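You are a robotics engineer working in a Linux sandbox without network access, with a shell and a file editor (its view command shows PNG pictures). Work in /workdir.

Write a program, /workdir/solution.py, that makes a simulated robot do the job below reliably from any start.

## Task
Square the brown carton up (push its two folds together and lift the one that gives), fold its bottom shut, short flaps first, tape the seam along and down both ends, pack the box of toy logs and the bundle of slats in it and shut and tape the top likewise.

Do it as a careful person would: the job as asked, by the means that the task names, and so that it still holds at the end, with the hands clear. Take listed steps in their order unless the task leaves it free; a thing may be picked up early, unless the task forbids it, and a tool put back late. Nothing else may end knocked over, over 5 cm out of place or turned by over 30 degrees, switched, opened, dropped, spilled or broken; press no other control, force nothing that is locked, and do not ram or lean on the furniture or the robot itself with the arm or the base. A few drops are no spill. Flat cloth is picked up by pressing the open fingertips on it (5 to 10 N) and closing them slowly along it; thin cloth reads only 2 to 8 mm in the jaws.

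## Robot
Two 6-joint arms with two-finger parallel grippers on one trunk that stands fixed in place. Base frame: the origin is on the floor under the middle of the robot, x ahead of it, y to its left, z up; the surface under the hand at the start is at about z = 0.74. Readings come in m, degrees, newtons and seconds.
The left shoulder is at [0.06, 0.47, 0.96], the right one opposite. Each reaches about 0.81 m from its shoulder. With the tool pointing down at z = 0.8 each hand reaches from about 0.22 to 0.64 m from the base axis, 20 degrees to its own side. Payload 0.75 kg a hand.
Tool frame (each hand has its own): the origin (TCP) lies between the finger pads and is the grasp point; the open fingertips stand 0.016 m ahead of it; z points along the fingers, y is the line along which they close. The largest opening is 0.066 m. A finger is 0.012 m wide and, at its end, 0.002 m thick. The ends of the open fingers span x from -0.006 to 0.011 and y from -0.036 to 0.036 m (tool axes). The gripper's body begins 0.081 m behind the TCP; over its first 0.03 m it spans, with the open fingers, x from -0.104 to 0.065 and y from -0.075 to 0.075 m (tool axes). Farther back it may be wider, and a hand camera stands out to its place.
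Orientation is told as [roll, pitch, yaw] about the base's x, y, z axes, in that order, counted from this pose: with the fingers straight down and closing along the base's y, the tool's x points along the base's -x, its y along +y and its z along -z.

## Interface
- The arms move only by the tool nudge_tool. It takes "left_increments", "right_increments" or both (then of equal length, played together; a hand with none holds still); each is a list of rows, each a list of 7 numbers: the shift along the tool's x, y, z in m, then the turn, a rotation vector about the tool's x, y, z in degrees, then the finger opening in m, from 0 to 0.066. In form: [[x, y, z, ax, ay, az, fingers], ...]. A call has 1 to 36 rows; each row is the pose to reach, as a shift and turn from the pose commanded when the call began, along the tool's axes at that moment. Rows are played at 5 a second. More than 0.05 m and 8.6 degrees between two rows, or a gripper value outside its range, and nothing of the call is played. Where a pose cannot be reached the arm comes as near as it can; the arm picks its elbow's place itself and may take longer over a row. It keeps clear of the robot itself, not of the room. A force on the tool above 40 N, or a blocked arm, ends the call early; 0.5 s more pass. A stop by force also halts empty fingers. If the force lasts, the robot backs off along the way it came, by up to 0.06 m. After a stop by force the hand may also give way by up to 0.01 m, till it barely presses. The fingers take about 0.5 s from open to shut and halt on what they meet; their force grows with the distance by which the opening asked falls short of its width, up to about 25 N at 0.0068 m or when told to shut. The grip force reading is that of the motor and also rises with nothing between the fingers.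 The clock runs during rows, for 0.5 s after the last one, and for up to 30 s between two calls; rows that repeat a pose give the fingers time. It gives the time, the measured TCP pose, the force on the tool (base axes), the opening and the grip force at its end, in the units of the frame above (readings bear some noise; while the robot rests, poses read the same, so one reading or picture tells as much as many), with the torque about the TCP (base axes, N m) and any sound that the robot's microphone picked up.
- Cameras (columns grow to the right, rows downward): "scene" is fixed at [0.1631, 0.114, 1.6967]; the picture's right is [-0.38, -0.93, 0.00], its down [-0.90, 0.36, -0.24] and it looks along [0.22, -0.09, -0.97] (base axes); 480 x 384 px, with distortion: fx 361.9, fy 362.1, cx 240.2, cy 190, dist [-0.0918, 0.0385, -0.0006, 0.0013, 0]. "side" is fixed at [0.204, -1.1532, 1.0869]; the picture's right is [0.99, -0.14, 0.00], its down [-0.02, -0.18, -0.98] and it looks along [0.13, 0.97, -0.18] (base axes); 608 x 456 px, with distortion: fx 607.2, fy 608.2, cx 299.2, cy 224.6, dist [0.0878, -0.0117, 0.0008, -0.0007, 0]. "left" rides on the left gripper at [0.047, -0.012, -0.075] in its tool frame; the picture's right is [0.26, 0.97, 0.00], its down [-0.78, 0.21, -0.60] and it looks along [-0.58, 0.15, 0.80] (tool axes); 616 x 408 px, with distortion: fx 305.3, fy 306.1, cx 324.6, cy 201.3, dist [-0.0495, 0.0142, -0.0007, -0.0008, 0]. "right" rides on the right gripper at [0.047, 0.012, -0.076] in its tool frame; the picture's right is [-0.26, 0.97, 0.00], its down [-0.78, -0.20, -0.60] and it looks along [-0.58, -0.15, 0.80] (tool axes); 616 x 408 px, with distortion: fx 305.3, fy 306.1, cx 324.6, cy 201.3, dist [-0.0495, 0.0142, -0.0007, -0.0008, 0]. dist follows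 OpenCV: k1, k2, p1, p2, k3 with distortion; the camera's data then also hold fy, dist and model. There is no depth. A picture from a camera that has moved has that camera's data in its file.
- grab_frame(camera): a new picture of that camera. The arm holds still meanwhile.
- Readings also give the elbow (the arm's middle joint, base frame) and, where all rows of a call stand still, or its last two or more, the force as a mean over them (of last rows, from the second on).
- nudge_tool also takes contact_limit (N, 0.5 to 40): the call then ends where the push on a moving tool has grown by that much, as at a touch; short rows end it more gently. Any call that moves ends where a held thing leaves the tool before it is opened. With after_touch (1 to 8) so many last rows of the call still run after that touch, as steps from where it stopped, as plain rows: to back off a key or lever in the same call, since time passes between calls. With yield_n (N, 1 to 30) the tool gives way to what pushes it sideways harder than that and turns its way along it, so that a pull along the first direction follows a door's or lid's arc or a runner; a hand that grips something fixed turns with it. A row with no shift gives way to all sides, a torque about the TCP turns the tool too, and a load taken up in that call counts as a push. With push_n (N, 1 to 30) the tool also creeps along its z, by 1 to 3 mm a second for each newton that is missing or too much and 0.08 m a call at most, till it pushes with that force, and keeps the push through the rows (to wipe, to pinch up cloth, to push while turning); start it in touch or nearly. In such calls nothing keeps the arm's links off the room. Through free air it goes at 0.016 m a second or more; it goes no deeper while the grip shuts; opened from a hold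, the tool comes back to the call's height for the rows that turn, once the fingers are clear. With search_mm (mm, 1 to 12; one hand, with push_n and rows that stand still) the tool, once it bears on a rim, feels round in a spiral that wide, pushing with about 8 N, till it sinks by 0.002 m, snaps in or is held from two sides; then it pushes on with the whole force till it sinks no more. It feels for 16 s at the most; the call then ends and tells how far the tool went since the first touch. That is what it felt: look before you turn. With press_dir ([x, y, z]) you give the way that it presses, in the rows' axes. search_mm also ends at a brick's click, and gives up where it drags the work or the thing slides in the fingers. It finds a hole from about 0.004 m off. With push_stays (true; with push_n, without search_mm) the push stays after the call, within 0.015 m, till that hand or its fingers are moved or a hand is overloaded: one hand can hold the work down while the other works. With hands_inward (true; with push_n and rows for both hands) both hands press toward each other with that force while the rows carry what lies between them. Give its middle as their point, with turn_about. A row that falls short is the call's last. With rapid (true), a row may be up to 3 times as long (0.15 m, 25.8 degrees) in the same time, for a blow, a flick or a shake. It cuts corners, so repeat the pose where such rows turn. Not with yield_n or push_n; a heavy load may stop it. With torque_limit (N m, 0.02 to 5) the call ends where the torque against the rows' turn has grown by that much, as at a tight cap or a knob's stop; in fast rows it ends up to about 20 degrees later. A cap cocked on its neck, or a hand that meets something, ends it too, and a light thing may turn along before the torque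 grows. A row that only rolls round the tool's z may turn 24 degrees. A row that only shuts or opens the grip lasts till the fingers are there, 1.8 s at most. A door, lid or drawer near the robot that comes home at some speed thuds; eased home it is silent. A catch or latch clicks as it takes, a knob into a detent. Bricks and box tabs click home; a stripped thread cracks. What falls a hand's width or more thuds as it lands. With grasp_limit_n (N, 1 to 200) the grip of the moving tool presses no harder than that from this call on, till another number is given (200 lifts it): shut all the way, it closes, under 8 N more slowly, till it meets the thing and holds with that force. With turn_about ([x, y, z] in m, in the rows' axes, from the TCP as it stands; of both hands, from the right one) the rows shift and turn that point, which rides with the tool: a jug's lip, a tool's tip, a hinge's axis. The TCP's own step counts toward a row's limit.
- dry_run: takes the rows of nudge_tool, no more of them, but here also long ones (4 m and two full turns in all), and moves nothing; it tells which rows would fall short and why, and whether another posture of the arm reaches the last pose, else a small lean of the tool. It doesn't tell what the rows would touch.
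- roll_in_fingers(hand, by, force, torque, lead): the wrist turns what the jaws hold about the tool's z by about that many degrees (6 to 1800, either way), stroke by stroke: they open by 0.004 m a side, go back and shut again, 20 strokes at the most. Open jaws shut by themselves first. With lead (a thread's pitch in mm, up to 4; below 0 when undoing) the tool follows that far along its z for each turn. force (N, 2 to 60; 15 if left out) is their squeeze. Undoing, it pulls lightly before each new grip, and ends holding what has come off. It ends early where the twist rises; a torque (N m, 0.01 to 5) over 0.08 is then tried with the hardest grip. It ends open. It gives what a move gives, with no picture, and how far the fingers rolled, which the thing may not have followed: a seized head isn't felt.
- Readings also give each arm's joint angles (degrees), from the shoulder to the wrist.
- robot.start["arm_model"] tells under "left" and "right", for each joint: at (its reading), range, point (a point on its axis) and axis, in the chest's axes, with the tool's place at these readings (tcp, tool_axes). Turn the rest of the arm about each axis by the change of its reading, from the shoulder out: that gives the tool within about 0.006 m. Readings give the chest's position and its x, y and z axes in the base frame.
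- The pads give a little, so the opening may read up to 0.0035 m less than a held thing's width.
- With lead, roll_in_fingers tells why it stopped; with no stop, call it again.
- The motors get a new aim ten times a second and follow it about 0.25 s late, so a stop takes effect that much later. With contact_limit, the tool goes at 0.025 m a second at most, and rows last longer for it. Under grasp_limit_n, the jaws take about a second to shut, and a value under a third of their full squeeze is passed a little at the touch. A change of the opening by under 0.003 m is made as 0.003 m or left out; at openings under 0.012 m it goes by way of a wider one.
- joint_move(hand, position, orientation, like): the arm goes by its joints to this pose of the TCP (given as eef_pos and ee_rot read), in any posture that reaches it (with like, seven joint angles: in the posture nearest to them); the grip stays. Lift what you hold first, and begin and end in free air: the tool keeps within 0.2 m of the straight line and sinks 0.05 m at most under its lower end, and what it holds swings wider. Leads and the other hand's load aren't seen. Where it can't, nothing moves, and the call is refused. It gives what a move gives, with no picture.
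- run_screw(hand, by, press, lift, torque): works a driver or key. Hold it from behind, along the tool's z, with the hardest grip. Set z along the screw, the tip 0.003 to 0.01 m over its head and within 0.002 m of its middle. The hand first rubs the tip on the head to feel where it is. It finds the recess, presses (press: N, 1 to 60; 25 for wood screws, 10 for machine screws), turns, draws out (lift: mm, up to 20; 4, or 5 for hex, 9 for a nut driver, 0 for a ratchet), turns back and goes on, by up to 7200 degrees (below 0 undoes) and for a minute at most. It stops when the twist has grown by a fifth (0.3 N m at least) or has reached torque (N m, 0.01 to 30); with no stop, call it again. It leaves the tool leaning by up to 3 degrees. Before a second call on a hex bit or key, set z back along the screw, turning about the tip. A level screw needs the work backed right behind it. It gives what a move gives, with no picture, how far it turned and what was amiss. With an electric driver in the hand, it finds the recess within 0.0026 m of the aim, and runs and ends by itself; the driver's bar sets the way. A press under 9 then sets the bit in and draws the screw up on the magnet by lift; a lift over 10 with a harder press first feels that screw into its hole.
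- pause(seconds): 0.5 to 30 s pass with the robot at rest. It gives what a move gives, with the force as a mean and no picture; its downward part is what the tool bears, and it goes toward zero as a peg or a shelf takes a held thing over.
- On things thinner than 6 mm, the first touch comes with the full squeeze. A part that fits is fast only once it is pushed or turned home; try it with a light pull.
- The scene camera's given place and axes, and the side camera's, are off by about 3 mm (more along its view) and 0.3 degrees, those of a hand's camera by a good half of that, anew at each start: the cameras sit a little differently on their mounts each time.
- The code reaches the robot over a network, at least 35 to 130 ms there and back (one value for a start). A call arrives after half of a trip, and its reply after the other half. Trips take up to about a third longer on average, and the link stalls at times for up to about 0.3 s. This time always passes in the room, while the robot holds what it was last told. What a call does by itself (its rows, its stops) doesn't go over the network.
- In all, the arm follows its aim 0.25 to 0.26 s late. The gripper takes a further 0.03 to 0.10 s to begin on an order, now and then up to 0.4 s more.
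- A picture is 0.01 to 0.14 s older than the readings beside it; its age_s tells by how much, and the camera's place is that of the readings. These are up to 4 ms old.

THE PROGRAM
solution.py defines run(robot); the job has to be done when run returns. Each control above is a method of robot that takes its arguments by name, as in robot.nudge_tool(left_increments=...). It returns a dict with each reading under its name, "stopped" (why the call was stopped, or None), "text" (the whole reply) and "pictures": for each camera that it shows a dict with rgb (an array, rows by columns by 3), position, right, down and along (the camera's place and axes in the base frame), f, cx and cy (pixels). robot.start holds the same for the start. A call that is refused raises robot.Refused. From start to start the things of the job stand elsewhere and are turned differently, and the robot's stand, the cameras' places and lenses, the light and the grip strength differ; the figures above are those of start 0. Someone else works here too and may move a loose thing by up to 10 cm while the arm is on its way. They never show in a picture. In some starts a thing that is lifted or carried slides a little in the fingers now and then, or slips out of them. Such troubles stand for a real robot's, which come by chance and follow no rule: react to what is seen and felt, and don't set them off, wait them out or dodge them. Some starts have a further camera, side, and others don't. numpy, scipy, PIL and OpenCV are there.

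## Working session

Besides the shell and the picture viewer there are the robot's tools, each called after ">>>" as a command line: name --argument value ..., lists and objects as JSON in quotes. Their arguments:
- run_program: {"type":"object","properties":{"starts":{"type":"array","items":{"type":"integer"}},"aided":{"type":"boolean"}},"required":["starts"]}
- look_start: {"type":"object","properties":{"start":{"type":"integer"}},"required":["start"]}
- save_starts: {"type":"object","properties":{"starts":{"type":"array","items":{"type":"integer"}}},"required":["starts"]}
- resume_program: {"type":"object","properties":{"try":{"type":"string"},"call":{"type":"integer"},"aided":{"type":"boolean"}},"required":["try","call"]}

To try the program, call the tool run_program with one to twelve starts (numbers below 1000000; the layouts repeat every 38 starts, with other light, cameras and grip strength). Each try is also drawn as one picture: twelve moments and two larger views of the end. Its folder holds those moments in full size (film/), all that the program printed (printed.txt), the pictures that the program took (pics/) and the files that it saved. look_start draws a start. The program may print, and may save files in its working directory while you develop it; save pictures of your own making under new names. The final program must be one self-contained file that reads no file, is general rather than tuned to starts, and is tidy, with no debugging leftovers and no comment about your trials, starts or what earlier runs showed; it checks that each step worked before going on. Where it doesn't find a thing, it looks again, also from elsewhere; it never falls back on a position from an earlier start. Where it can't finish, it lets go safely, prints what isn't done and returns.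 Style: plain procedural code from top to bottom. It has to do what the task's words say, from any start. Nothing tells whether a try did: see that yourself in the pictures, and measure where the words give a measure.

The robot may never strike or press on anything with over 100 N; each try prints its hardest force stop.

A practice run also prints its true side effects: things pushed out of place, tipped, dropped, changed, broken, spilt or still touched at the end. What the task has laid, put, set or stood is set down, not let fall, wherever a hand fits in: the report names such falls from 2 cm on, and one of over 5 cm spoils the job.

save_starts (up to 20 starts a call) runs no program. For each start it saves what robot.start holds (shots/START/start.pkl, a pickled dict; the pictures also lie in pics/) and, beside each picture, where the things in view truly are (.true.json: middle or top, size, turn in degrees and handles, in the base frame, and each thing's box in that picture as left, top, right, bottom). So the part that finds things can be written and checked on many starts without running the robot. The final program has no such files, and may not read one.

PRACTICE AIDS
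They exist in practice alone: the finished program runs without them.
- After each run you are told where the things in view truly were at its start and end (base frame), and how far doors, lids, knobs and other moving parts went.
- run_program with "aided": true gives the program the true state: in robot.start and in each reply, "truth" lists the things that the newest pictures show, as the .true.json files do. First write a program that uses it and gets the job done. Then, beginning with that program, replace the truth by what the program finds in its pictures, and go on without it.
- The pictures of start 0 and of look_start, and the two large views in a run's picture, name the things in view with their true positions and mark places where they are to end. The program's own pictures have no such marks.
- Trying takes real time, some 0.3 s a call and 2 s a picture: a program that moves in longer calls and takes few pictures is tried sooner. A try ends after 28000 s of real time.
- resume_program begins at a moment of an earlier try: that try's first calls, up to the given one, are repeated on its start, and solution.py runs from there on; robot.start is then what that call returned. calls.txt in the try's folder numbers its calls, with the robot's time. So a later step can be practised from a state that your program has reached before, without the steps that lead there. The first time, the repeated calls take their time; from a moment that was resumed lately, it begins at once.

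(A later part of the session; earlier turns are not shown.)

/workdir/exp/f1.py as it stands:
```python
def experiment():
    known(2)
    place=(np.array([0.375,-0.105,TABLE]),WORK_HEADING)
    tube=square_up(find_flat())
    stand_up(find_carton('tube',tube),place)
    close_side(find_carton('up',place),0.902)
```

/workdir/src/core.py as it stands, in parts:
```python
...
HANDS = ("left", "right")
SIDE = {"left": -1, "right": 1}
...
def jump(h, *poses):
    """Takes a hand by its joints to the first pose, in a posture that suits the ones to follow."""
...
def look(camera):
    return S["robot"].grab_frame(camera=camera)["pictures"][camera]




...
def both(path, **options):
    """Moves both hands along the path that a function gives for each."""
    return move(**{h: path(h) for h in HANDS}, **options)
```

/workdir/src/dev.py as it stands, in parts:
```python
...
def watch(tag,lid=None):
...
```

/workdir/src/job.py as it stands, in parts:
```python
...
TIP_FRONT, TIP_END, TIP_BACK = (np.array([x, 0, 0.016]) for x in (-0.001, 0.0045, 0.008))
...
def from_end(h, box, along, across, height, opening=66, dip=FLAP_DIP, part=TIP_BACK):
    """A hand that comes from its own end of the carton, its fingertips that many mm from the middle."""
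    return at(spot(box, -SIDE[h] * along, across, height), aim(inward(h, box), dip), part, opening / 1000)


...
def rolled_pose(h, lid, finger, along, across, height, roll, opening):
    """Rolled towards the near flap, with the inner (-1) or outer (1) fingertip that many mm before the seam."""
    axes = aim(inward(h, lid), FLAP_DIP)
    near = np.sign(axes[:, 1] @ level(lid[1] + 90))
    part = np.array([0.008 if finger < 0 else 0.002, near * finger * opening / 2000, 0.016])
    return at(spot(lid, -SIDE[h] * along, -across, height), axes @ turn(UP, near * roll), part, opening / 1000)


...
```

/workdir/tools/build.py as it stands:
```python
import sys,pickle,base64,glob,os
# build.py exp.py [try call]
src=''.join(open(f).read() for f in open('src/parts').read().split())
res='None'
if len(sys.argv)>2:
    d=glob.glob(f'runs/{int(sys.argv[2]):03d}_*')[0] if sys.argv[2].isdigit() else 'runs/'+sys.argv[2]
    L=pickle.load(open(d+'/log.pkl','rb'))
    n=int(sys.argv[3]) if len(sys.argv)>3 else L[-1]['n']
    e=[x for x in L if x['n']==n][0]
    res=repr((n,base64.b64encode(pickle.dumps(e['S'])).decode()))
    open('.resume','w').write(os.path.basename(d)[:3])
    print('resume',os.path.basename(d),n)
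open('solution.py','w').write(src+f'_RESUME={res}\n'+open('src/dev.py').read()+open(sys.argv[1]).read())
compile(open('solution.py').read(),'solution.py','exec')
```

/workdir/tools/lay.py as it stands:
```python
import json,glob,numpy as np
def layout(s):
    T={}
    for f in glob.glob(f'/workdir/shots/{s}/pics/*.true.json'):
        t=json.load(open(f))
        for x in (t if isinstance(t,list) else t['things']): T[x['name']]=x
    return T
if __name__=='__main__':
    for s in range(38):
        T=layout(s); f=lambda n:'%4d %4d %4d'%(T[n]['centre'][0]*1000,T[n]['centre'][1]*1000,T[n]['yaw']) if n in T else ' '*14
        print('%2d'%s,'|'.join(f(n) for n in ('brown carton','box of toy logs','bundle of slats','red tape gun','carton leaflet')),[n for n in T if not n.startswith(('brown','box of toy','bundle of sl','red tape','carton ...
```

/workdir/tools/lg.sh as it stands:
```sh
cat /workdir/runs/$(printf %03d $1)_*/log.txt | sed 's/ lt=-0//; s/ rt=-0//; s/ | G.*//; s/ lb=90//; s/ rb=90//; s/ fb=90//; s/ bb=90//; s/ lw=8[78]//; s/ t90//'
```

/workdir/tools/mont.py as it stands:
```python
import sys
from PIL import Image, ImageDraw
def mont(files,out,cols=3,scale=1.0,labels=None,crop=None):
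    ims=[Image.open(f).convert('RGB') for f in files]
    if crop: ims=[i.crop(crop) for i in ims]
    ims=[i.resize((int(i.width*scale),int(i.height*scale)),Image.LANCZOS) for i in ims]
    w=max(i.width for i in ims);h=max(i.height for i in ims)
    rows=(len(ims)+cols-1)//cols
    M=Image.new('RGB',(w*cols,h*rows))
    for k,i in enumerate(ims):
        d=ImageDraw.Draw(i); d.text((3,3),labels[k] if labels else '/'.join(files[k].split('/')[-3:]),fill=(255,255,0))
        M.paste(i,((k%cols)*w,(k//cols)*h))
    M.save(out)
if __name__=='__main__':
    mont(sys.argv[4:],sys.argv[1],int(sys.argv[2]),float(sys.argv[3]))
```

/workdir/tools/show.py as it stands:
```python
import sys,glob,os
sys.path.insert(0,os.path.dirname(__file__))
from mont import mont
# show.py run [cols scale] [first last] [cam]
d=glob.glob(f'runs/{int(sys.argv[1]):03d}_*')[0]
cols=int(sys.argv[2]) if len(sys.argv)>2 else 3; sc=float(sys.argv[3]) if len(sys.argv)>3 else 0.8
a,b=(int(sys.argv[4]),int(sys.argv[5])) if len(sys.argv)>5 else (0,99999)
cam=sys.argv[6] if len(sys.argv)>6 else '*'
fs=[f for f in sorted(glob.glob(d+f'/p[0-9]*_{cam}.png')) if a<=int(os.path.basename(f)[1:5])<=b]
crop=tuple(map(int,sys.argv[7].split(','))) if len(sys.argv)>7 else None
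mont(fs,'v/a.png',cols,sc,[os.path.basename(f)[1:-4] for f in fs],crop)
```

```bash
cd /workdir; sed -i 's/0.375,-0.105/0.365,-0.13/' exp/f1.py; python3 tools/build.py exp/f1.py;  python3 tools/plan.py 0.365 -0.13 128 0.62 | head -6 | cut -c1-150
```

```text
square    t 33 | l span496 room[24 97 67 56] q5min36 z787 SLATS17 | r span518 room[ 31 127  64  74] q5min38 z820 jump r [ -34  -17   47   16  -35 -132
stand     t 23 | l span395 room[ 32 105  45 124] q5min23 z797 deck23 | r span461 room[27 81 33 73] q5min71 z805 ROLL7 jump l [   9  -10   15 -127  -81
flaps     t 52 | l span564 room[ 28 149  69  52] q5min34 z918 deck88 | r span532 room[ 43 125  19  48] q5min73 z903 jump r [   6   -2  -12  -41   16 -
take      t 13 | r span517 room[46 25 20 21] q5min12 z765 fast r 22 
tape      t 65 | l span559 room[ 26 134  64 104] q5min35 z915 deck225 | r span583 room[ 24 107  29 120] q5min42 z929 deck142 jump r [-24  29 -32  72  
lay       t 11 | r span263 room[39 19 77 57] q5min19 z734 
```

>>> run_program --starts '[2]' --aided true

```text
start 2: the program ran to its end; ended at 125 s after 63 calls; force stops 2, the hardest at 42 N; side effects: order carton left bottom is still touched; tape gun is still touched; order carton front bottom is still touched; picture: runs/042_start2/film.png
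truly, at the start (base frame, m): brown carton middle [0.437, -0.01, 0.742], turned -90.0 degrees; box of toy logs middle [0.446, 0.238, 0.761], turned 2.0 degrees; brown carton inside top [0.397, -0.01, 0.813], turned -90.0 degrees; bundle of slats middle [0.542, 0.18, 0.755], turned 0.0 degrees; brown carton front bottom flap middle [0.356, -0.01, 0.742], turned to 0.0 degrees (shut 90.0, open 0.0); brown carton left bottom flap middle [0.36, 0.025, 0.748], turned to 0.0 degrees (shut 90.0, open 0.0); brown carton back bottom flap middle [0.356, -0.15, 0.751], turned to 0.0 degrees (shut 90.0, open 0.0); brown carton left wall middle [0.437, 0.025, 0.748], turned to 2.0 degrees (shut 90.0, open 0.0); brown carton back wall middle [0.437, -0.15, 0.751], turned to 178.0 degrees (shut 90.0, open 0.0); brown carton left top flap middle [0.514, 0.025, 0.748], turned to 0.0 degrees (shut 90.0, open 0.0); brown carton front top flap middle [0.518, -0.01, 0.742], turned to 0.0 degrees (shut 90.0, open 0.0); brown carton back top flap middle [0.518, -0.15, 0.751], turned to 0.0 degrees (shut 90.0, open 0.0); red tape gun middle [0.456, -0.364, 0.769], turned 0.0 degrees; carton leaflet middle [0.741, -0.08, 0.873], turned -90.0 degrees
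truly, at the end (base frame, m): brown carton middle [0.336, -0.155, 0.856], turned -30.0 degrees; box of toy logs middle [0.446, 0.238, 0.761], turned 2.0 degrees; brown carton inside top [0.37, -0.096, 0.901], turned -30.0 degrees; bundle of slats middle [0.542, 0.18, 0.755], turned 0.0 degrees; brown carton left bottom flap middle [0.308, -0.061, 0.911], turned to 77.4 degrees (shut 90.0, open 0.0); brown carton front bottom flap middle [0.332, -0.162, 0.937], turned to -2.4 degrees (shut 90.0, open 0.0); red tape gun middle [0.458, -0.36, 1.057], turned 0.0 degrees; brown carton left wall middle [0.28, -0.04, 0.862], turned to 89.3 degrees (shut 90.0, open 0.0); brown carton back bottom flap middle [0.406, -0.037, 0.949], turned to -1.1 degrees (shut 90.0, open 0.0); brown carton right bottom flap middle [0.434, -0.134, 0.917], turned to 68.4 degrees (shut 90.0, open 0.0); brown carton back wall middle [0.409, -0.032, 0.867], turned to 90.7 degrees (shut 90.0, open 0.0); brown carton left top flap middle [0.283, -0.034, 0.785], turned to -0.0 degrees (shut 90.0, open 0.0); brown carton front top flap middle [0.339, -0.149, 0.775], turned to 0.7 degrees (shut 90.0, open 0.0); brown carton right wall middle [0.465, -0.147, 0.862], turned to 89.3 degrees (shut 90.0, open 0.0); brown carton back top flap middle [0.412, -0.027, 0.786], turned to 1.2 degrees (shut 90.0, open 0.0); brown carton right top flap middle [0.468, -0.142, 0.785], turned to -0.0 degrees (shut 90.0, open 0.0)
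truly, parts that move: brown carton front bottom flap turns from 90 (shut) to 0 (open) degrees: 0 at the start, -8.3 to 40.4 on the way, -2.4 at the end; brown carton left bottom flap turns from 90 (shut) to 0 (open) degrees: 0 at the start, 0 to 116.9 on the way, 77.4 at the end; brown carton back bottom flap turns from 90 (shut) to 0 (open) degrees: 0 at the start, -8.2 to 0 on the way, -1.1 at the end; brown carton left wall turns from 90 (shut) to 0 (open) degrees: 2 at the start, 2 to 135 on the way, 89.3 at the end; brown carton back wall turns from 90 (shut) to 0 (open) degrees: 178 at the start, 45 to 178 on the way, 90.7 at the end; brown carton left top flap turns from 90 (shut) to 0 (open) degrees: 0 at the start, 0 to 0 on the way, -0 at the end; brown carton front top flap turns from 90 (shut) to 0 (open) degrees: 0 at the start, -13.1 to 0.7 on the way, 0.7 at the end; brown carton back top flap turns from 90 (shut) to 0 (open) degrees: 0 at the start, -2.1 to 8.6 on the way, 1.2 at the end
```

```bash
cd /workdir; cat runs/042_*/log.txt | cut -c1-200
```

```text
#2 t2 | l [435 116 916] e[-2 0 7] a0.5 F[-8 7 -1] w66.1
#3 t5 | r [438 -274 909] e[1 1 -6] a1.0 F[10 4 0] w66.1
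#4 t6 | l [437 115 780] e[0 -1 1] a0.4 F[2 -1 4] w55.1 | r [437 -274 784] e[0 1 0] a0.2 F[3 1 3] w55.1
#5 t8 | l [436 115 758] e[-1 -1 0] a0.1 F[-1 1 3] w55.1 | r [437 -274 764] e[0 1 0] a0.3 F[2 0 5] w55.1
#6 t11 | l [444 102 758] e[7 12 -1] a1.0 F[9 1 -1] w55.3 | r [441 -256 804] e[4 -15 -3] a1.3 F[-1 -14 -4] w55.1
  pic 7 square lb=0 bb=0 fb=0 lw=19 | C[444 -75 767] y90
#8 t17 | l [442 73 782] e[5 6 -3] a1.0 F[11 -2 -7] w55.3 | r [441 -170 897] e[4 4 15] a2.0 F[-10 -6 14] w55.6
  pic 9 square lb=0 rb=-0 bb=0 fb=0 lw=97 | C[444 -46 830] y91
#10 t20 | l [436 149 927] e[-1 2 0] a0.4 F[-2 -1 -4] w64.3
#11 t26 | r [439 -65 861] e[2 2 8] a0.9 F[-10 -10  5] w55.4
  pic 12 over rb=-0 bb=0 fb=1 lb=0 lw=135 | C[442   2 793] y92
#13 t32 | r [437 -196 897] e[0 0 -1] a0.4 F[10 4 -3] w55.1
#14 t34 | r [438 -243 945] e[1 0 -2] a0.4 F[11 4 -1] w66.1
  find tube rb=-0 lb=0 bb=0 fb=1 lw=80 | C[442 -61 812] y91
#16 t37 | l [434 86 991] e[4 0 -6] a0.6 F[8 -6 -3] w64.3
#17 t38 | r [449 -209 1005] e[-3 0 6] a1.1 F[-10 -1 -1] w66.1
#18 t40 | l [431 85 839] e[0 -1 1] a0.2 F[-6 4 5] w64.3 | r [450 -208 840] e[-2 1 0] a0.3 F[-9 -2 3] w66.1
#19 t42 | l [442 63 838] e[11 13 0] a1.8 F[-11 23  9] w64.1 | r [459 -186 841] e[9 -14  1] a1.9 F[-9 -17  7] w66.1
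  pic 20 clamped lb=0 rb=-0 bb=0 fb=1 lw=92 | C[453 -60 814] y90
#21 t47 | l [385 25 925] e[4 8 -6] a1.1 F[0 13 1] w64.3 | r [454 -218 920] e[13 -18 -1] a3.0 F[15 -15 -7] w66.1
  pic 22 half lb=-0 rb=-0 bb=0 fb=1 lw=89 | C[408 -96 906] y106
#23 t50 | l [304 -31 924] e[-8 -2 -2] a1.5 F[-10 11  5] w64.6 | r [457 -232 922] e[13 -17 -1] a3.1 F[8 -11 -6] w66.1
  pic 24 turned lb=-0 rb=-0 bb=0 fb=1 lw=85 | C[ 368 -137  918] y131
#25 t53 | l [302 -32 863] e[-11 -4  3] a1.7 F[-13 18  9] w64.6 | r [459 -229 860] e[15 -14  2] a3.2 F[1 -10  4] w66.1
#26 t55 | l [289  2 860] e[0 1 0] a0.2 F[5 -6 -7] w64.3 | r [466 -245 858] e[0 0 1] a0.3 F[-9 0 3] w66.1
#27 t57 | l [280  12 1059] e[0 -1 -1] a0.3 F[2 0 -7] w64.3 | r [476 -256 1056] e[0 0 -1] a0.4 F[-2 1 -6] w66.1
  find up rb=-0 lb=-0 bb=0 fb=1 lw=85 | C[ 364 -132  856] y131
#29 t59 | l [202 -42 1037] e[0 3 7] a0.7 F[-1 12 -3] w64.3
#30 t62 | r [428 -305 1035] e[-2 -1 5] a0.7 F[-11 -1 -3] w66.1
#31 t63 | l [219 -72 972] e[0 -2 2] a0.3 F[-2 10 -1] w64.3 | r [407 -284 970] e[0 1 1] a0.2 F[10 1 1] w66.1
#32 t68 | l [266 -114 931] e[11 -8 35] a5.3 F[8 -12 23] w65.0 | r [376 -229 925] e[0 15 30] a5.7 F[-6 3 30] w65.9
  pic 33 short rb=70 lb=68 fb=-7 bb=-8 ft=-8 bt=9 lw=85 | C[ 372 -128  856] y133
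#34 t76 | l [300 -94 922] e[0 0 0] a0.1 F[-1 1 1] w53.3 | r [389 -199 916] e[0 0 0] a0.0 F[3 -2 2] w54.9 stopped in row 31 (right hand): the arm was blocked (hand on something outside); the commanded 
  pic 35 near fb=30 lb=115 rb=120 bb=-1 ft=-1 bt=6 lw=88 | C[ 392 -108  856] y131
#36 t78 | l [301 -88 939] e[0 0 1] a0.1 F[0 3 0] w45.2 | r [393 -199 935] e[0 0 0] a0.1 F[4 -3 3] w49.9 stopped in row 7 (right hand): the arm was blocked (hand on something outside); the commanded po
  pic 37 held lb=117 rb=119 fb=40 bb=-1 ft=-1 bt=-2 lw=87 | C[ 387 -116  867] y131
#38 t82 | r [365 -184 950] e[3 -1 6] a2.5 F[18 4 0] w12.6
#39 t84 | r [368 -180 947] e[0 0 0] a0.1 F[-1 -5 7] w14.2 stopped in row 8 (right hand): the force on the tool passed its limit at 42 N (the readings are from after the stop); the commanded pose is no
#40 t87 | r [368 -179 946] e[0 0 0] a0.1 F[-1 -6 7] w11.9 stopped in row 10 (right hand): the force on the tool passed its limit at 40 N (the readings are from after the stop); the commanded pose is n
#41 t93 | l [398 -86 995] e[-15 -20 21] a8.7 F[-9 14 -3] w65.5
  pic 42 behind fb=2 bb=-1 rb=69 lb=67 ft=-6 bt=2 lw=88 | C[394 -96 856] y133
#43 t96 | l [378 -100 995] e[-17 -19 17] a8.8 F[-7 16 -4] w65.5 | r [366 -178 936] e[9 9 36] a5.9 F[4 -3 32] w2.5
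#44 t97 | l [380 -97 994] e[-19 -19 14] a8.7 F[6 -14  2] w65.5 | r [362 -181 937] e[9 9 36] a5.8 F[8 3 22] w2.5
#45 t98 | l [379 -99 995] e[-17 -19 17] a8.7 F[1 -1 1] w65.5 | r [361 -183 937] e[9 9 36] a5.8 F[8 3 22] w2.5
#46 t99 | l [373 -104 996] e[-17 -18 21] a8.7 F[-1 2 2] w65.5 | r [361 -183 937] e[9 9 36] a5.8 F[7 1 22] w2.5
#47 t100 | l [366 -109 989] e[-17 -17 18] a8.7 F[-5 11 -1] w65.5 | r [361 -183 937] e[8 9 36] a5.8 F[-2 -2 21] w2.5
#48 t101 | l [360 -115 986] e[-16 -17 22] a8.7 F[1 0 4] w65.5 | r [361 -183 937] e[8 9 36] a5.8 F[-4 -4 20] w2.5
#49 t102 | l [355 -110 976] e[-10 -11 23] a8.3 F[10 -15  4] w65.0 | r [361 -182 937] e[8 9 36] a5.9 F[-2 -4 22] w2.5
#50 t104 | l [348 -102 971] e[0 -6 33] a7.6 F[12 -12  8] w64.4 | r [361 -182 937] e[8 9 36] a5.7 F[-9 -8 21] w2.5
#51 t106 | l [343 -97 968] e[9 -2 45] a7.2 F[15 -10 11] w63.9 | r [360 -182 936] e[7 8 36] a6.1 F[-7 -8 23] w2.9
#52 t108 | l [332 -90 945] e[8 -3 49] a7.7 F[11 -2 13] w63.4 | r [364 -178 934] e[5 7 33] a6.0 F[-16 -14 24] w4.7
#53 t111 | r [454 -281 1057] e[-2 1 8] a1.9 F[-12 -3 -5] w65.9
  pic 54 shut lb=74 fb=-3 bb=-1 rb=68 ft=1 bt=1 lw=89 | C[374 -96 861] y149
#56 t113 | r [400 -419 1025] e[0 1 5] a1.8 F[11 -1 2] w65.9
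#57 t115 | r [400 -382 956] e[2 0 -2] a0.7 F[8 4 0] w65.9
#58 t119 | r [398 -382 759] e[0 0 1] a0.2 F[-5 -1 5] w65.9
#59 t121 | r [399 -382 758] e[1 0 0] a0.4 F[-5 -2 2] w21.8
#60 t123 | r [399 -382 858] e[1 0 0] a0.7 F[0 -1 -7] w21.8
#61 t125 | r [399 -383 1057] e[1 -1 -1] a0.3 F[1  1 -11] w21.8
  find shut lb=77 fb=-2 bb=-1 rb=68 ft=1 bt=1 lw=89 | C[372 -94 861] y150
Traceback (most recent call last):
  File "solution.py", line 620, in run
    start(); experiment()
             ~~~~~~~~~~^^
  File "solution.py", line 686, in experiment
    close_side(find_carton('up',place),0.902)
    ~~~~~~~~~~^^^^^^^^^^^^^^^^^^^^^^^^^^^^^^^
  File "solution.py", line 552, in close_side
    tape_seam(raised(find_carton("shut", box), top + 0.002))
    ~~~~~~~~~^^^^^^^^^^^^^^^^^^^^^^^^^^^^^^^^^^^^^^^^^^^^^^^
  File "solution.py", line 481, in tape_seam
    jump("right", *[gun_pose(lid, *w) for w in ((-175, 60, -25), (-145, -50, -48), (-110, 10, -25), (100, 0, -10), (120, -50, 50))])
    ~~~~^^^^^^^^^^^^^^^^^^^^^^^^^^^^^^^^^^^^^^^^^^^^^^^^^^^^^^^^^^^^^^^^^^^^^^^^^^^^^^^^^^^^^^^^^^^^^^^^^^^^^^^^^^^^^^^^^^^^^^^^^^^^
  File "solution.py", line 251, in jump
    note(S["robot"].joint_move(hand=h, position=sent[0].tolist(), like=np.insert(q, 2, 0).tolist(),
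         ~~~~~~~~~~~~~~~~~~~~~^^^^^^^^^^^^^^^^^^^^^^^^^^^^^^^^^^^^^^^^^^^^^^^^^^^^^^^^^^^^^^^^^^^^^
  File "solution.py", line 588, in f
    r = getattr(s._r, name)(**kw)
Refused: it found no way there; nothing moved
```

```bash
cd /workdir; python3 tools/show.py 42 4 1.6 24 54 scene 130,90,400,300; tools/lg.sh 30 | cut -c1-170 | head -30
```

```text
#71 t94 | l [280 -19 969] e[0 0 0] a0.8 F[-1 1 -6] w64.8 | r [409 -306 968] e[0 0 0] a0.2 F[11 -1 -1] w65.5
#72 t100 | l [310 -84 929] e[5 -9 35] a5.0 F[4 -7 19] w65.2 | r [386 -238 923] e[2 13 28] a5.7 F[-5 3 29] w65.3
  pic 73 rb=72 lb=66 fb=-4 bb=-6 lt=0 ft=-4 bt=4 lw=86 | C[ 341 -159  856] y-66
#74 t103 | l [329 -85 927] e[4 -4 17] a2.5 F[-2 6 8] w63.9 | r [393 -225 924] e[1 7 13] a4.2 F[-10 -1 13] w65.0
  pic 75 rb=108 lb=106 fb=9 bb=-1 ft=-1 bt=2 | C[ 339 -160  856] y-66
#76 t106 | l [339 -83 931] e[5 -4 18] a2.4 F[-2 4 9] w64.8 | r [399 -219 928] e[-1 7 15] a4.7 F[-8 -1 13] w65.0
  pic 77 lb=104 rb=106 fb=27 bb=-1 ft=-1 bt=1 | C[ 339 -160  856] y-67
#78 t108 | l [350 -77 930] e[7 -3 18] a2.6 F[4 -3 14] w58.3 | r [408 -213 927] e[-1 9 15] a2.0 F[-12  4 13] w58.9
  pic 79 lb=104 rb=105 fb=47 bb=-1 ft=-2 bt=2 | C[ 339 -160  856] y-66
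#80 t110 | l [353 -71 924] e[6 -3 17] a2.6 F[8 -10  8] w47.9 | r [415 -214 922] e[-2 9 15] a2.3 F[-11  3 14] w48.2
  pic 81 lb=105 rb=106 fb=62 bb=-1 ft=-1 bt=1 | C[ 339 -160  856] y-66
  pic 82 lb=105 rb=106 fb=62 bb=-1 ft=-1 bt=1 | C[ 339 -160  856] y-66
#83 t113 | l [356 -73 924] e[-3 -4 7] a0.9 F[-8 7 4] w41.2 | r [423 -211 924] e[0 3 7] a0.8 F[-9 -2 6] w40.3
  pic 84 rb=97 lb=100 fb=56 bb=-1 ft=-4 bt=11 | C[ 351 -156  856] y-67
#85 t116 | l [373 -73 926] e[-2 -3 6] a0.8 F[-7 6 3] w57.2 | r [431 -198 927] e[-3 4 7] a0.9 F[-11 -3  6] w59.0
  pic 86 rb=87 lb=89 fb=64 bb=-1 ft=-3 bt=11 | C[ 352 -155  856] y-67
#87 t118 | l [377 -86 922] e[-2 -2 8] a0.7 F[-5 9 5] w60.3 | r [426 -187 921] e[0 3 7] a1.0 F[6 1 7] w58.5
  pic 88 rb=89 fb=85 bb=-1 ft=-0 bt=5 | C[ 349 -156  856] y-67
#89 t120 | l [388 -107 921] e[2 -3 15] a1.7 F[-6 10 7] w60.1 | r [418 -166 920] e[3 5 14] a2.5 F[8 2 19] w58.3
  pic 90 bb=-1 ft=1 bt=4 | C[ 348 -157  856] y-67
```

View /workdir/v/a.png

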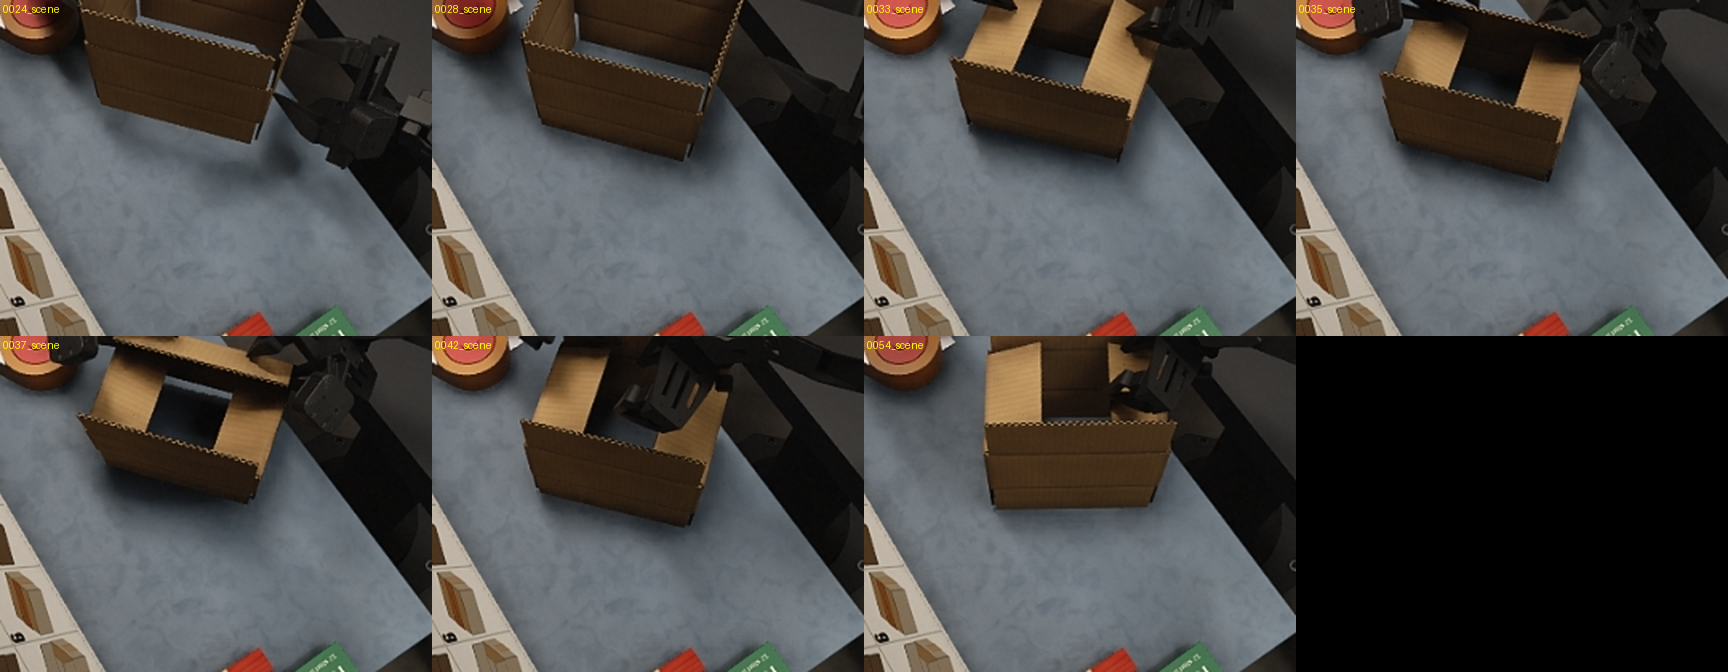

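```bash
cd /workdir; cat > exp/f2.py <<'E'
def lf(h,lid,angle,r=56,opening=0,along=0,dip=42):
    sin,cos=np.sin(np.radians(angle)),np.cos(np.radians(angle))
    return from_end(h,lid,along,-SIDE[h]*(72-r*sin+4*cos-opening/2),r*cos,opening,dip)
def experiment():
    lid=(np.array([0.364,-0.132,0.902]),131)
    P=lambda *w:(lambda h:[from_end(h,lid,a,0,z,0,74,TIP_END) for a,z in w])
    for h in HANDS: jump(h,from_end(h,lid,150,0,110,0,62),*P((125,50),(84,-26))(h))
    both(P((130,50)),step=0.02)
    both(P((100,48),(85,40),(76,22),(76,3)),step=0.006); watch('90')
    both(P((80,-12)),step=0.005); watch('a')
    both(P((83,-22)),step=0.005); watch('b')
    both(P((86,-32)),step=0.005); watch('c')
    both(P((80,0),(80,40)),step=0.01); watch('rest')
    both(lambda h:[from_end(h,lid,60,0,100,0,50),from_end(h,lid,15,-SIDE[h]*92,100,0,42),lf(h,lid,-15,along=15)],step=0.015); watch('ready')
    for a in (5,15,25,35,50):
        both(lambda h:lf(h,lid,a,along=15),step=0.004); watch(str(a))
E
python3 tools/build.py exp/f2.py 42 28; python3 tools/fake.py
```

```text
resume 042_start2 28
fake time 26 ok
left [ 58.  16.  47. -25.  27.  16.] [71. 44. 78. -5. 76. 31.]
right [  17.   11.   62.   19.   69. -121.] [  30.   27.  107.   51.  102. -102.]
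```

>>> resume_program --try "042_start2" --call 28 --aided true

```text
start 2: the program ran to its end; ended at 84 s after 25 calls; force stops 1, the hardest at 40 N; side effects: order carton back bottom is still touched; order carton front bottom is still touched; picture: runs/043_start2/film.png
truly, at the start (base frame, m): brown carton middle [0.437, -0.01, 0.742], turned -90.0 degrees; box of toy logs middle [0.446, 0.238, 0.761], turned 2.0 degrees; brown carton inside top [0.397, -0.01, 0.813], turned -90.0 degrees; bundle of slats middle [0.542, 0.18, 0.755], turned 0.0 degrees; brown carton front bottom flap middle [0.356, -0.01, 0.742], turned to 0.0 degrees (shut 90.0, open 0.0); brown carton left bottom flap middle [0.36, 0.025, 0.748], turned to 0.0 degrees (shut 90.0, open 0.0); brown carton back bottom flap middle [0.356, -0.15, 0.751], turned to 0.0 degrees (shut 90.0, open 0.0); brown carton left wall middle [0.437, 0.025, 0.748], turned to 2.0 degrees (shut 90.0, open 0.0); brown carton back wall middle [0.437, -0.15, 0.751], turned to 178.0 degrees (shut 90.0, open 0.0); brown carton left top flap middle [0.514, 0.025, 0.748], turned to 0.0 degrees (shut 90.0, open 0.0); brown carton front top flap middle [0.518, -0.01, 0.742], turned to 0.0 degrees (shut 90.0, open 0.0); brown carton back top flap middle [0.518, -0.15, 0.751], turned to 0.0 degrees (shut 90.0, open 0.0); red tape gun middle [0.456, -0.364, 0.769], turned 0.0 degrees; carton leaflet middle [0.741, -0.08, 0.873], turned -90.0 degrees
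truly, at the end (base frame, m): brown carton middle [0.346, -0.168, 0.856], turned -46.0 degrees; box of toy logs middle [0.446, 0.238, 0.761], turned 2.0 degrees; brown carton inside top [0.398, -0.118, 0.894], turned -46.0 degrees; bundle of slats middle [0.542, 0.18, 0.755], turned 0.0 degrees; brown carton front bottom flap middle [0.349, -0.166, 0.938], turned to 2.8 degrees (shut 90.0, open 0.0); brown carton back bottom flap middle [0.451, -0.071, 0.934], turned to 4.1 degrees (shut 90.0, open 0.0); brown carton left bottom flap middle [0.341, -0.058, 0.924], turned to 39.6 degrees (shut 90.0, open 0.0); brown carton right bottom flap middle [0.452, -0.172, 0.912], turned to 64.1 degrees (shut 90.0, open 0.0); brown carton back wall middle [0.451, -0.07, 0.853], turned to 91.2 degrees (shut 90.0, open 0.0); brown carton left wall middle [0.324, -0.042, 0.855], turned to 88.8 degrees (shut 90.0, open 0.0); brown carton front top flap middle [0.344, -0.171, 0.775], turned to -2.2 degrees (shut 90.0, open 0.0); brown carton back top flap middle [0.442, -0.079, 0.774], turned to 17.7 degrees (shut 90.0, open 0.0); brown carton left top flap middle [0.323, -0.044, 0.777], turned to -0.0 degrees (shut 90.0, open 0.0); brown carton right top flap middle [0.471, -0.197, 0.777], turned to 0.6 degrees (shut 90.0, open 0.0); red tape gun middle [0.456, -0.364, 0.769], turned 0.0 degrees; carton leaflet middle [0.741, -0.08, 0.873], turned -90.0 degrees
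truly, parts that move: brown carton front bottom flap turns from 90 (shut) to 0 (open) degrees: 0 at the start, -5.7 to 3 on the way, 2.8 at the end; brown carton left bottom flap turns from 90 (shut) to 0 (open) degrees: 0 at the start, 0 to 78 on the way, 39.6 at the end; brown carton back bottom flap turns from 90 (shut) to 0 (open) degrees: 0 at the start, -5.9 to 4.5 on the way, 4.1 at the end; brown carton left wall turns from 90 (shut) to 0 (open) degrees: 2 at the start, 2 to 135 on the way, 88.8 at the end; brown carton back wall turns from 90 (shut) to 0 (open) degrees: 178 at the start, 45 to 178 on the way, 91.2 at the end; brown carton left top flap turns from 90 (shut) to 0 (open) degrees: 0 at the start, 0 to 0 on the way, -0 at the end; brown carton front top flap turns from 90 (shut) to 0 (open) degrees: 0 at the start, -9.2 to 0.3 on the way, -2.2 at the end; brown carton back top flap turns from 90 (shut) to 0 (open) degrees: 0 at the start, -0.2 to 17.7 on the way, 17.7 at the end
```

```bash
cd /workdir; cat runs/043_*/log.txt | cut -c1-200
```

```text
#29 t60 | l [265 -16 1037] e[0 2 7] a1.0 F[-4 11 -5] w64.3
#30 t62 | r [460 -247 1037] e[-2 -1 7] a1.0 F[-12 -4 -5] w66.1
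#31 t63 | l [278 -33 968] e[-1 1 -1] a0.2 F[-5 13 -4] w0.0 | r [450 -229 968] e[1 1 0] a0.3 F[13 5 1] w0.0
#32 t67 | l [314 -79 935] e[0 -4 14] a1.7 F[-1 -3 13] w0.0 | r [418 -190 931] e[5 0 10] a1.7 F[10 -2 19] w0.0
  pic 33 90 rb=65 lb=64 fb=-6 bb=-6 bt=1 lw=85 | C[ 364 -131  856] y132
#34 t69 | l [314 -75 931] e[3 -3 25] a2.9 F[5 -8 6] w0.0 | r [419 -188 925] e[2 5 19] a2.3 F[1 1 21] w0.0
  pic 35 a rb=74 lb=67 bb=-5 fb=-3 bt=2 ft=-2 lw=86 | C[ 366 -130  856] y132
#36 t70 | l [317 -73 928] e[7 -3 32] a3.7 F[9 -14 12] w0.0 | r [420 -186 924] e[2 9 27] a3.4 F[0 2 27] w0.0
  pic 37 b lb=70 rb=76 bb=-5 fb=-3 bt=5 ft=-4 lw=86 | C[ 368 -128  856] y132
#38 t71 | l [313 -72 924] e[5 -5 37] a4.1 F[5 -10 11] w0.0 | r [421 -191 901] e[0 6 14] a1.9 F[2 4 20] w0.0
  pic 39 c lb=78 rb=124 fb=-1 bb=-1 bt=3 ft=-1 lw=87 | C[ 367 -130  856] y131
#40 t74 | l [312 -70 971] e[0 1 13] a1.2 F[-4 9 -5] w0.0 | r [416 -192 958] e[0 0 -1] a0.2 F[-1 0 -6] w0.0
  pic 41 rest rb=64 lb=40 bb=-1 fb=-1 bt=1 lw=87 | C[ 369 -136  856] y131
#42 t78 | l [418 -57 973] e[0 -1 1] a0.2 F[3 -3 4] w0.0 | r [310 -207 973] e[0 0 1] a0.2 F[2 1 5] w0.0
  pic 43 ready fb=-1 bb=-1 lb=40 rb=64 bt=1 lw=87 | C[ 369 -136  856] y131
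#44 t79 | l [416 -59 976] e[13 10 2] a1.3 F[-3 17 0] w0.0 | r [323 -199 976] e[-1 -5 2] a0.8 F[-12 -12  1] w0.0
  pic 45 5 fb=3 bb=4 lb=40 rb=64 bt=3 lw=89 | C[ 376 -132  856] y133
#46 t80 | l [421 -58 978] e[25 18 5] a2.5 F[1 24 3] w0.0 | r [330 -196 976] e[-2 -7 3] a1.2 F[-18 -20  7] w0.0
  pic 47 15 fb=3 bb=4 lb=40 rb=64 ft=-2 bt=7 lw=89 | C[ 382 -128  856] y134
#48 t82 | l [427 -53 977] e[38 29 8] a4.0 F[2 32 5] w0.0 | r [338 -191 975] e[-1 -8 6] a1.0 F[-24 -25 12] w0.0
  pic 49 25 fb=3 bb=4 lb=40 rb=64 ft=-6 bt=13 lw=89 | C[ 388 -124  855] y135
#50 t83 | l [436 -50 976] e[53 38 12] a5.1 F[3 38 8] w0.0 | r [346 -186 975] e[1 -10 10] a1.0 F[-22 -27 13] w0.0
  pic 51 35 fb=3 bb=4 lb=40 rb=64 ft=-9 bt=18 lw=89 | C[ 396 -120  854] y135
#52 t84 | l [442 -46 976] e[0 0 0] a0.1 F[0 2 0] w0.0 | r [348 -185 975] e[0 0 0] a0.1 F[0 -1 3] w0.0 stopped in row 3 (left hand): the force on the tool passed its limit at 40 N (the readings are fro
  pic 53 50 fb=3 bb=4 lb=40 rb=64 ft=-2 bt=18 rt=1 lw=89 | C[ 398 -119  854] y134
```

```bash
cd /workdir; cat > exp/f3.py <<'E'
FLAP_DIP=45
def experiment():
    global WATCH
    WATCH='side'
    lid=(np.array([0.364,-0.132,0.902]),131)
    def rolled(*rows): return lambda h: [rolled_pose(h, lid, *row) for row in rows]
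    for h in HANDS: jump(h, from_end(h, lid, 170, -65, 110,66,45), rolled_pose(h, lid, -1, 150, 32, 50, 0, 66),rolled_pose(h, lid, -1, 89, 32, -20, 90, 66))
    both(rolled((-1, 140, 36, 50, 0, 66)), step=0.02)
    both(rolled((-1, 107, 36, 50, 0, 66), (-1, 87, 36, 42, 0, 66), (-1, 79, 34, 24, 10, 66), (-1, 82, 32, 8, 20, 66)), step=0.006); watch('a')
    for w in ((84,0,30,60),(86,-8,38,58),(88,-16,45,58),(89,-20,55,60),(89,-20,65,60),(89,-20,75,58),(89,-20,85,52)):
        both(rolled((-1,w[0],32,*w[1:])),step=0.003,swing=3); watch(str(w))
    look('left'); look('right')
E
python3 tools/build.py exp/f3.py 42 28; python3 tools/fake.py
```

```text
resume 042_start2 28
fake time 19 ok
left [ 73.  11.  80. -41.  26.  52.] [ 83.  33.  93. -36.  43. 138.]
right [   6.   21.   76.   42.   83. -126.] [ 19.  29.  97.  46. 107. -39.]
```

>>> resume_program --try "042_start2" --call 28 --aided true

```text
start 2: the program ran to its end; ended at 78 s after 21 calls; force stops 0; side effects: order carton left bottom is still touched; order carton right bottom is still touched; order carton front bottom is still touched; picture: runs/044_start2/film.png
truly, at the start (base frame, m): brown carton middle [0.437, -0.01, 0.742], turned -90.0 degrees; box of toy logs middle [0.446, 0.238, 0.761], turned 2.0 degrees; brown carton inside top [0.397, -0.01, 0.813], turned -90.0 degrees; bundle of slats middle [0.542, 0.18, 0.755], turned 0.0 degrees; brown carton front bottom flap middle [0.356, -0.01, 0.742], turned to 0.0 degrees (shut 90.0, open 0.0); brown carton left bottom flap middle [0.36, 0.025, 0.748], turned to 0.0 degrees (shut 90.0, open 0.0); brown carton back bottom flap middle [0.356, -0.15, 0.751], turned to 0.0 degrees (shut 90.0, open 0.0); brown carton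 left wall middle [0.437, 0.025, 0.748], turned to 2.0 degrees (shut 90.0, open 0.0); brown carton back wall middle [0.437, -0.15, 0.751], turned to 178.0 degrees (shut 90.0, open 0.0); brown carton left top flap middle [0.514, 0.025, 0.748], turned to 0.0 degrees (shut 90.0, open 0.0); brown carton front top flap middle [0.518, -0.01, 0.742], turned to 0.0 degrees (shut 90.0, open 0.0); brown carton back top flap middle [0.518, -0.15, 0.751], turned to 0.0 degrees (shut 90.0, open 0.0); red tape gun middle [0.456, -0.364, 0.769], turned 0.0 degrees; carton leaflet middle [0.741, -0.08, 0.873], turned -90.0 degrees
truly, at the end (base frame, m): brown carton middle [0.332, -0.162, 0.856], turned -48.0 degrees; box of toy logs middle [0.446, 0.238, 0.761], turned 2.0 degrees; brown carton inside top [0.385, -0.115, 0.895], turned -48.0 degrees; bundle of slats middle [0.542, 0.18, 0.755], turned 0.0 degrees; brown carton left bottom flap middle [0.337, -0.06, 0.893], turned to 98.0 degrees (shut 90.0, open 0.0); brown carton right bottom flap middle [0.432, -0.168, 0.886], turned to 108.8 degrees (shut 90.0, open 0.0); brown carton front bottom flap middle [0.348, -0.148, 0.93], turned to 36.9 degrees (shut 90.0, open 0.0); brown carton right wall middle [0.455, -0.193, 0.856], turned to 91.1 degrees (shut 90.0, open 0.0); brown carton left wall middle [0.313, -0.034, 0.856], turned to 91.1 degrees (shut 90.0, open 0.0); brown carton back bottom flap middle [0.438, -0.064, 0.937], turned to -1.4 degrees (shut 90.0, open 0.0); brown carton right top flap middle [0.455, -0.193, 0.778], turned to -0.0 degrees (shut 90.0, open 0.0); brown carton back wall middle [0.437, -0.064, 0.856], turned to 88.9 degrees (shut 90.0, open 0.0); brown carton left top flap middle [0.313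, -0.034, 0.778], turned to -0.0 degrees (shut 90.0, open 0.0); brown carton front top flap middle [0.328, -0.166, 0.775], turned to -7.7 degrees (shut 90.0, open 0.0); brown carton back top flap middle [0.432, -0.069, 0.775], turned to 9.9 degrees (shut 90.0, open 0.0); red tape gun middle [0.456, -0.364, 0.769], turned 0.0 degrees
truly, parts that move: brown carton front bottom flap turns from 90 (shut) to 0 (open) degrees: 0 at the start, -3.2 to 36.9 on the way, 36.9 at the end; brown carton left bottom flap turns from 90 (shut) to 0 (open) degrees: 0 at the start, 0 to 104.2 on the way, 98 at the end; brown carton back bottom flap turns from 90 (shut) to 0 (open) degrees: 0 at the start, -3.7 to 0 on the way, -1.4 at the end; brown carton left wall turns from 90 (shut) to 0 (open) degrees: 2 at the start, 2 to 92.1 on the way, 91.1 at the end; brown carton back wall turns from 90 (shut) to 0 (open) degrees: 178 at the start, 87.9 to 178 on the way, 88.9 at the end; brown carton left top flap turns from 90 (shut) to 0 (open) degrees: 0 at the start, 0 to 0 on the way, -0 at the end; brown carton front top flap turns from 90 (shut) to 0 (open) degrees: 0 at the start, -8.1 to 0.3 on the way, -7.7 at the end; brown carton back top flap turns from 90 (shut) to 0 (open) degrees: 0 at the start, -0.1 to 9.9 on the way, 9.9 at the end
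```

```bash
cd /workdir; cat runs/044_*/log.txt | cut -c1-200; python3 tools/show.py 44 4 1.0 0 999 side 60,0,520,400
```

```text
#29 t59 | l [200 -39 1035] e[0 3 6] a0.8 F[-1 10 -3] w64.3
#30 t62 | r [429 -307 1034] e[-2 0 5] a0.9 F[-12 -1 -4] w66.1
#31 t63 | l [216 -68 971] e[0 -1 2] a0.3 F[-1 10 -1] w64.3 | r [407 -287 972] e[0 1 3] a0.5 F[7 1 1] w66.1
#32 t67 | l [266 -115 950] e[0 -3 15] a2.3 F[-1 -4 11] w63.9 | r [374 -230 944] e[3 2 9] a2.2 F[-6 -4 12] w65.3
  pic 33 a rb=53 lb=51 fb=-2 bb=-3 ft=-3 bt=3 lw=85 | C[ 368 -130  856] y131
#34 t69 | l [273 -110 947] e[2 -3 18] a2.6 F[0 -3 14] w59.0 | r [378 -223 942] e[2 4 13] a3.0 F[-8 -5 13] w61.0
  pic 35 (84, 0, 30, 60) rb=59 lb=57 fb=-3 bb=-4 ft=-4 bt=5 lw=85 | C[ 369 -130  856] y131
#36 t70 | l [280 -109 949] e[6 -5 26] a3.5 F[2 -4 19] w58.9 | r [380 -223 934] e[1 2 11] a3.1 F[-9 -6 13] w59.2
  pic 37 (86, -8, 38, 58) lb=58 rb=77 fb=1 bb=-2 ft=-5 bt=6 lw=87 | C[ 371 -129  856] y131
#38 t71 | l [287 -106 949] e[12 -4 33] a4.7 F[6 -8 21] w59.0 | r [382 -222 927] e[1 1 12] a2.5 F[-8 -7 13] w58.9
  pic 39 (88, -16, 45, 58) lb=58 rb=96 fb=4 bb=-2 ft=-8 bt=9 lw=89 | C[ 374 -126  856] y131
#40 t73 | l [287 -102 932] e[8 -2 18] a2.4 F[2 -5 10] w58.7 | r [385 -219 923] e[1 2 9] a2.9 F[-8 -7 11] w58.1
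  pic 41 (89, -20, 55, 60) rb=112 lb=99 fb=14 bb=-2 ft=-8 bt=10 lw=92 | C[ 374 -124  856] y131
#42 t75 | l [289 -99 930] e[4 -2 15] a1.8 F[5 -8 4] w59.0 | r [386 -212 925] e[-2 4 11] a1.7 F[-9 -4 10] w51.5
  pic 43 (89, -20, 65, 60) lb=104 rb=102 fb=23 bb=-1 ft=-6 bt=7 lw=89 | C[ 376 -120  856] y133
#44 t76 | l [292 -95 931] e[3 -2 17] a1.8 F[3 -9 4] w57.4 | r [389 -207 925] e[-3 6 10] a3.6 F[-12 -4  9] w59.4
  pic 45 (89, -20, 75, 58) rb=111 lb=100 fb=26 bb=-1 ft=-6 bt=7 lw=91 | C[ 380 -116  856] y131
#46 t78 | l [297 -89 930] e[7 -1 18] a2.0 F[5 -14  5] w53.6 | r [393 -205 922] e[-5 6 10] a2.2 F[-16 -3  9] w53.3
  pic 47 (89, -20, 85, 52) lb=98 rb=109 fb=37 bb=-1 ft=-8 bt=10 lw=91 | C[ 384 -114  856] y132
```

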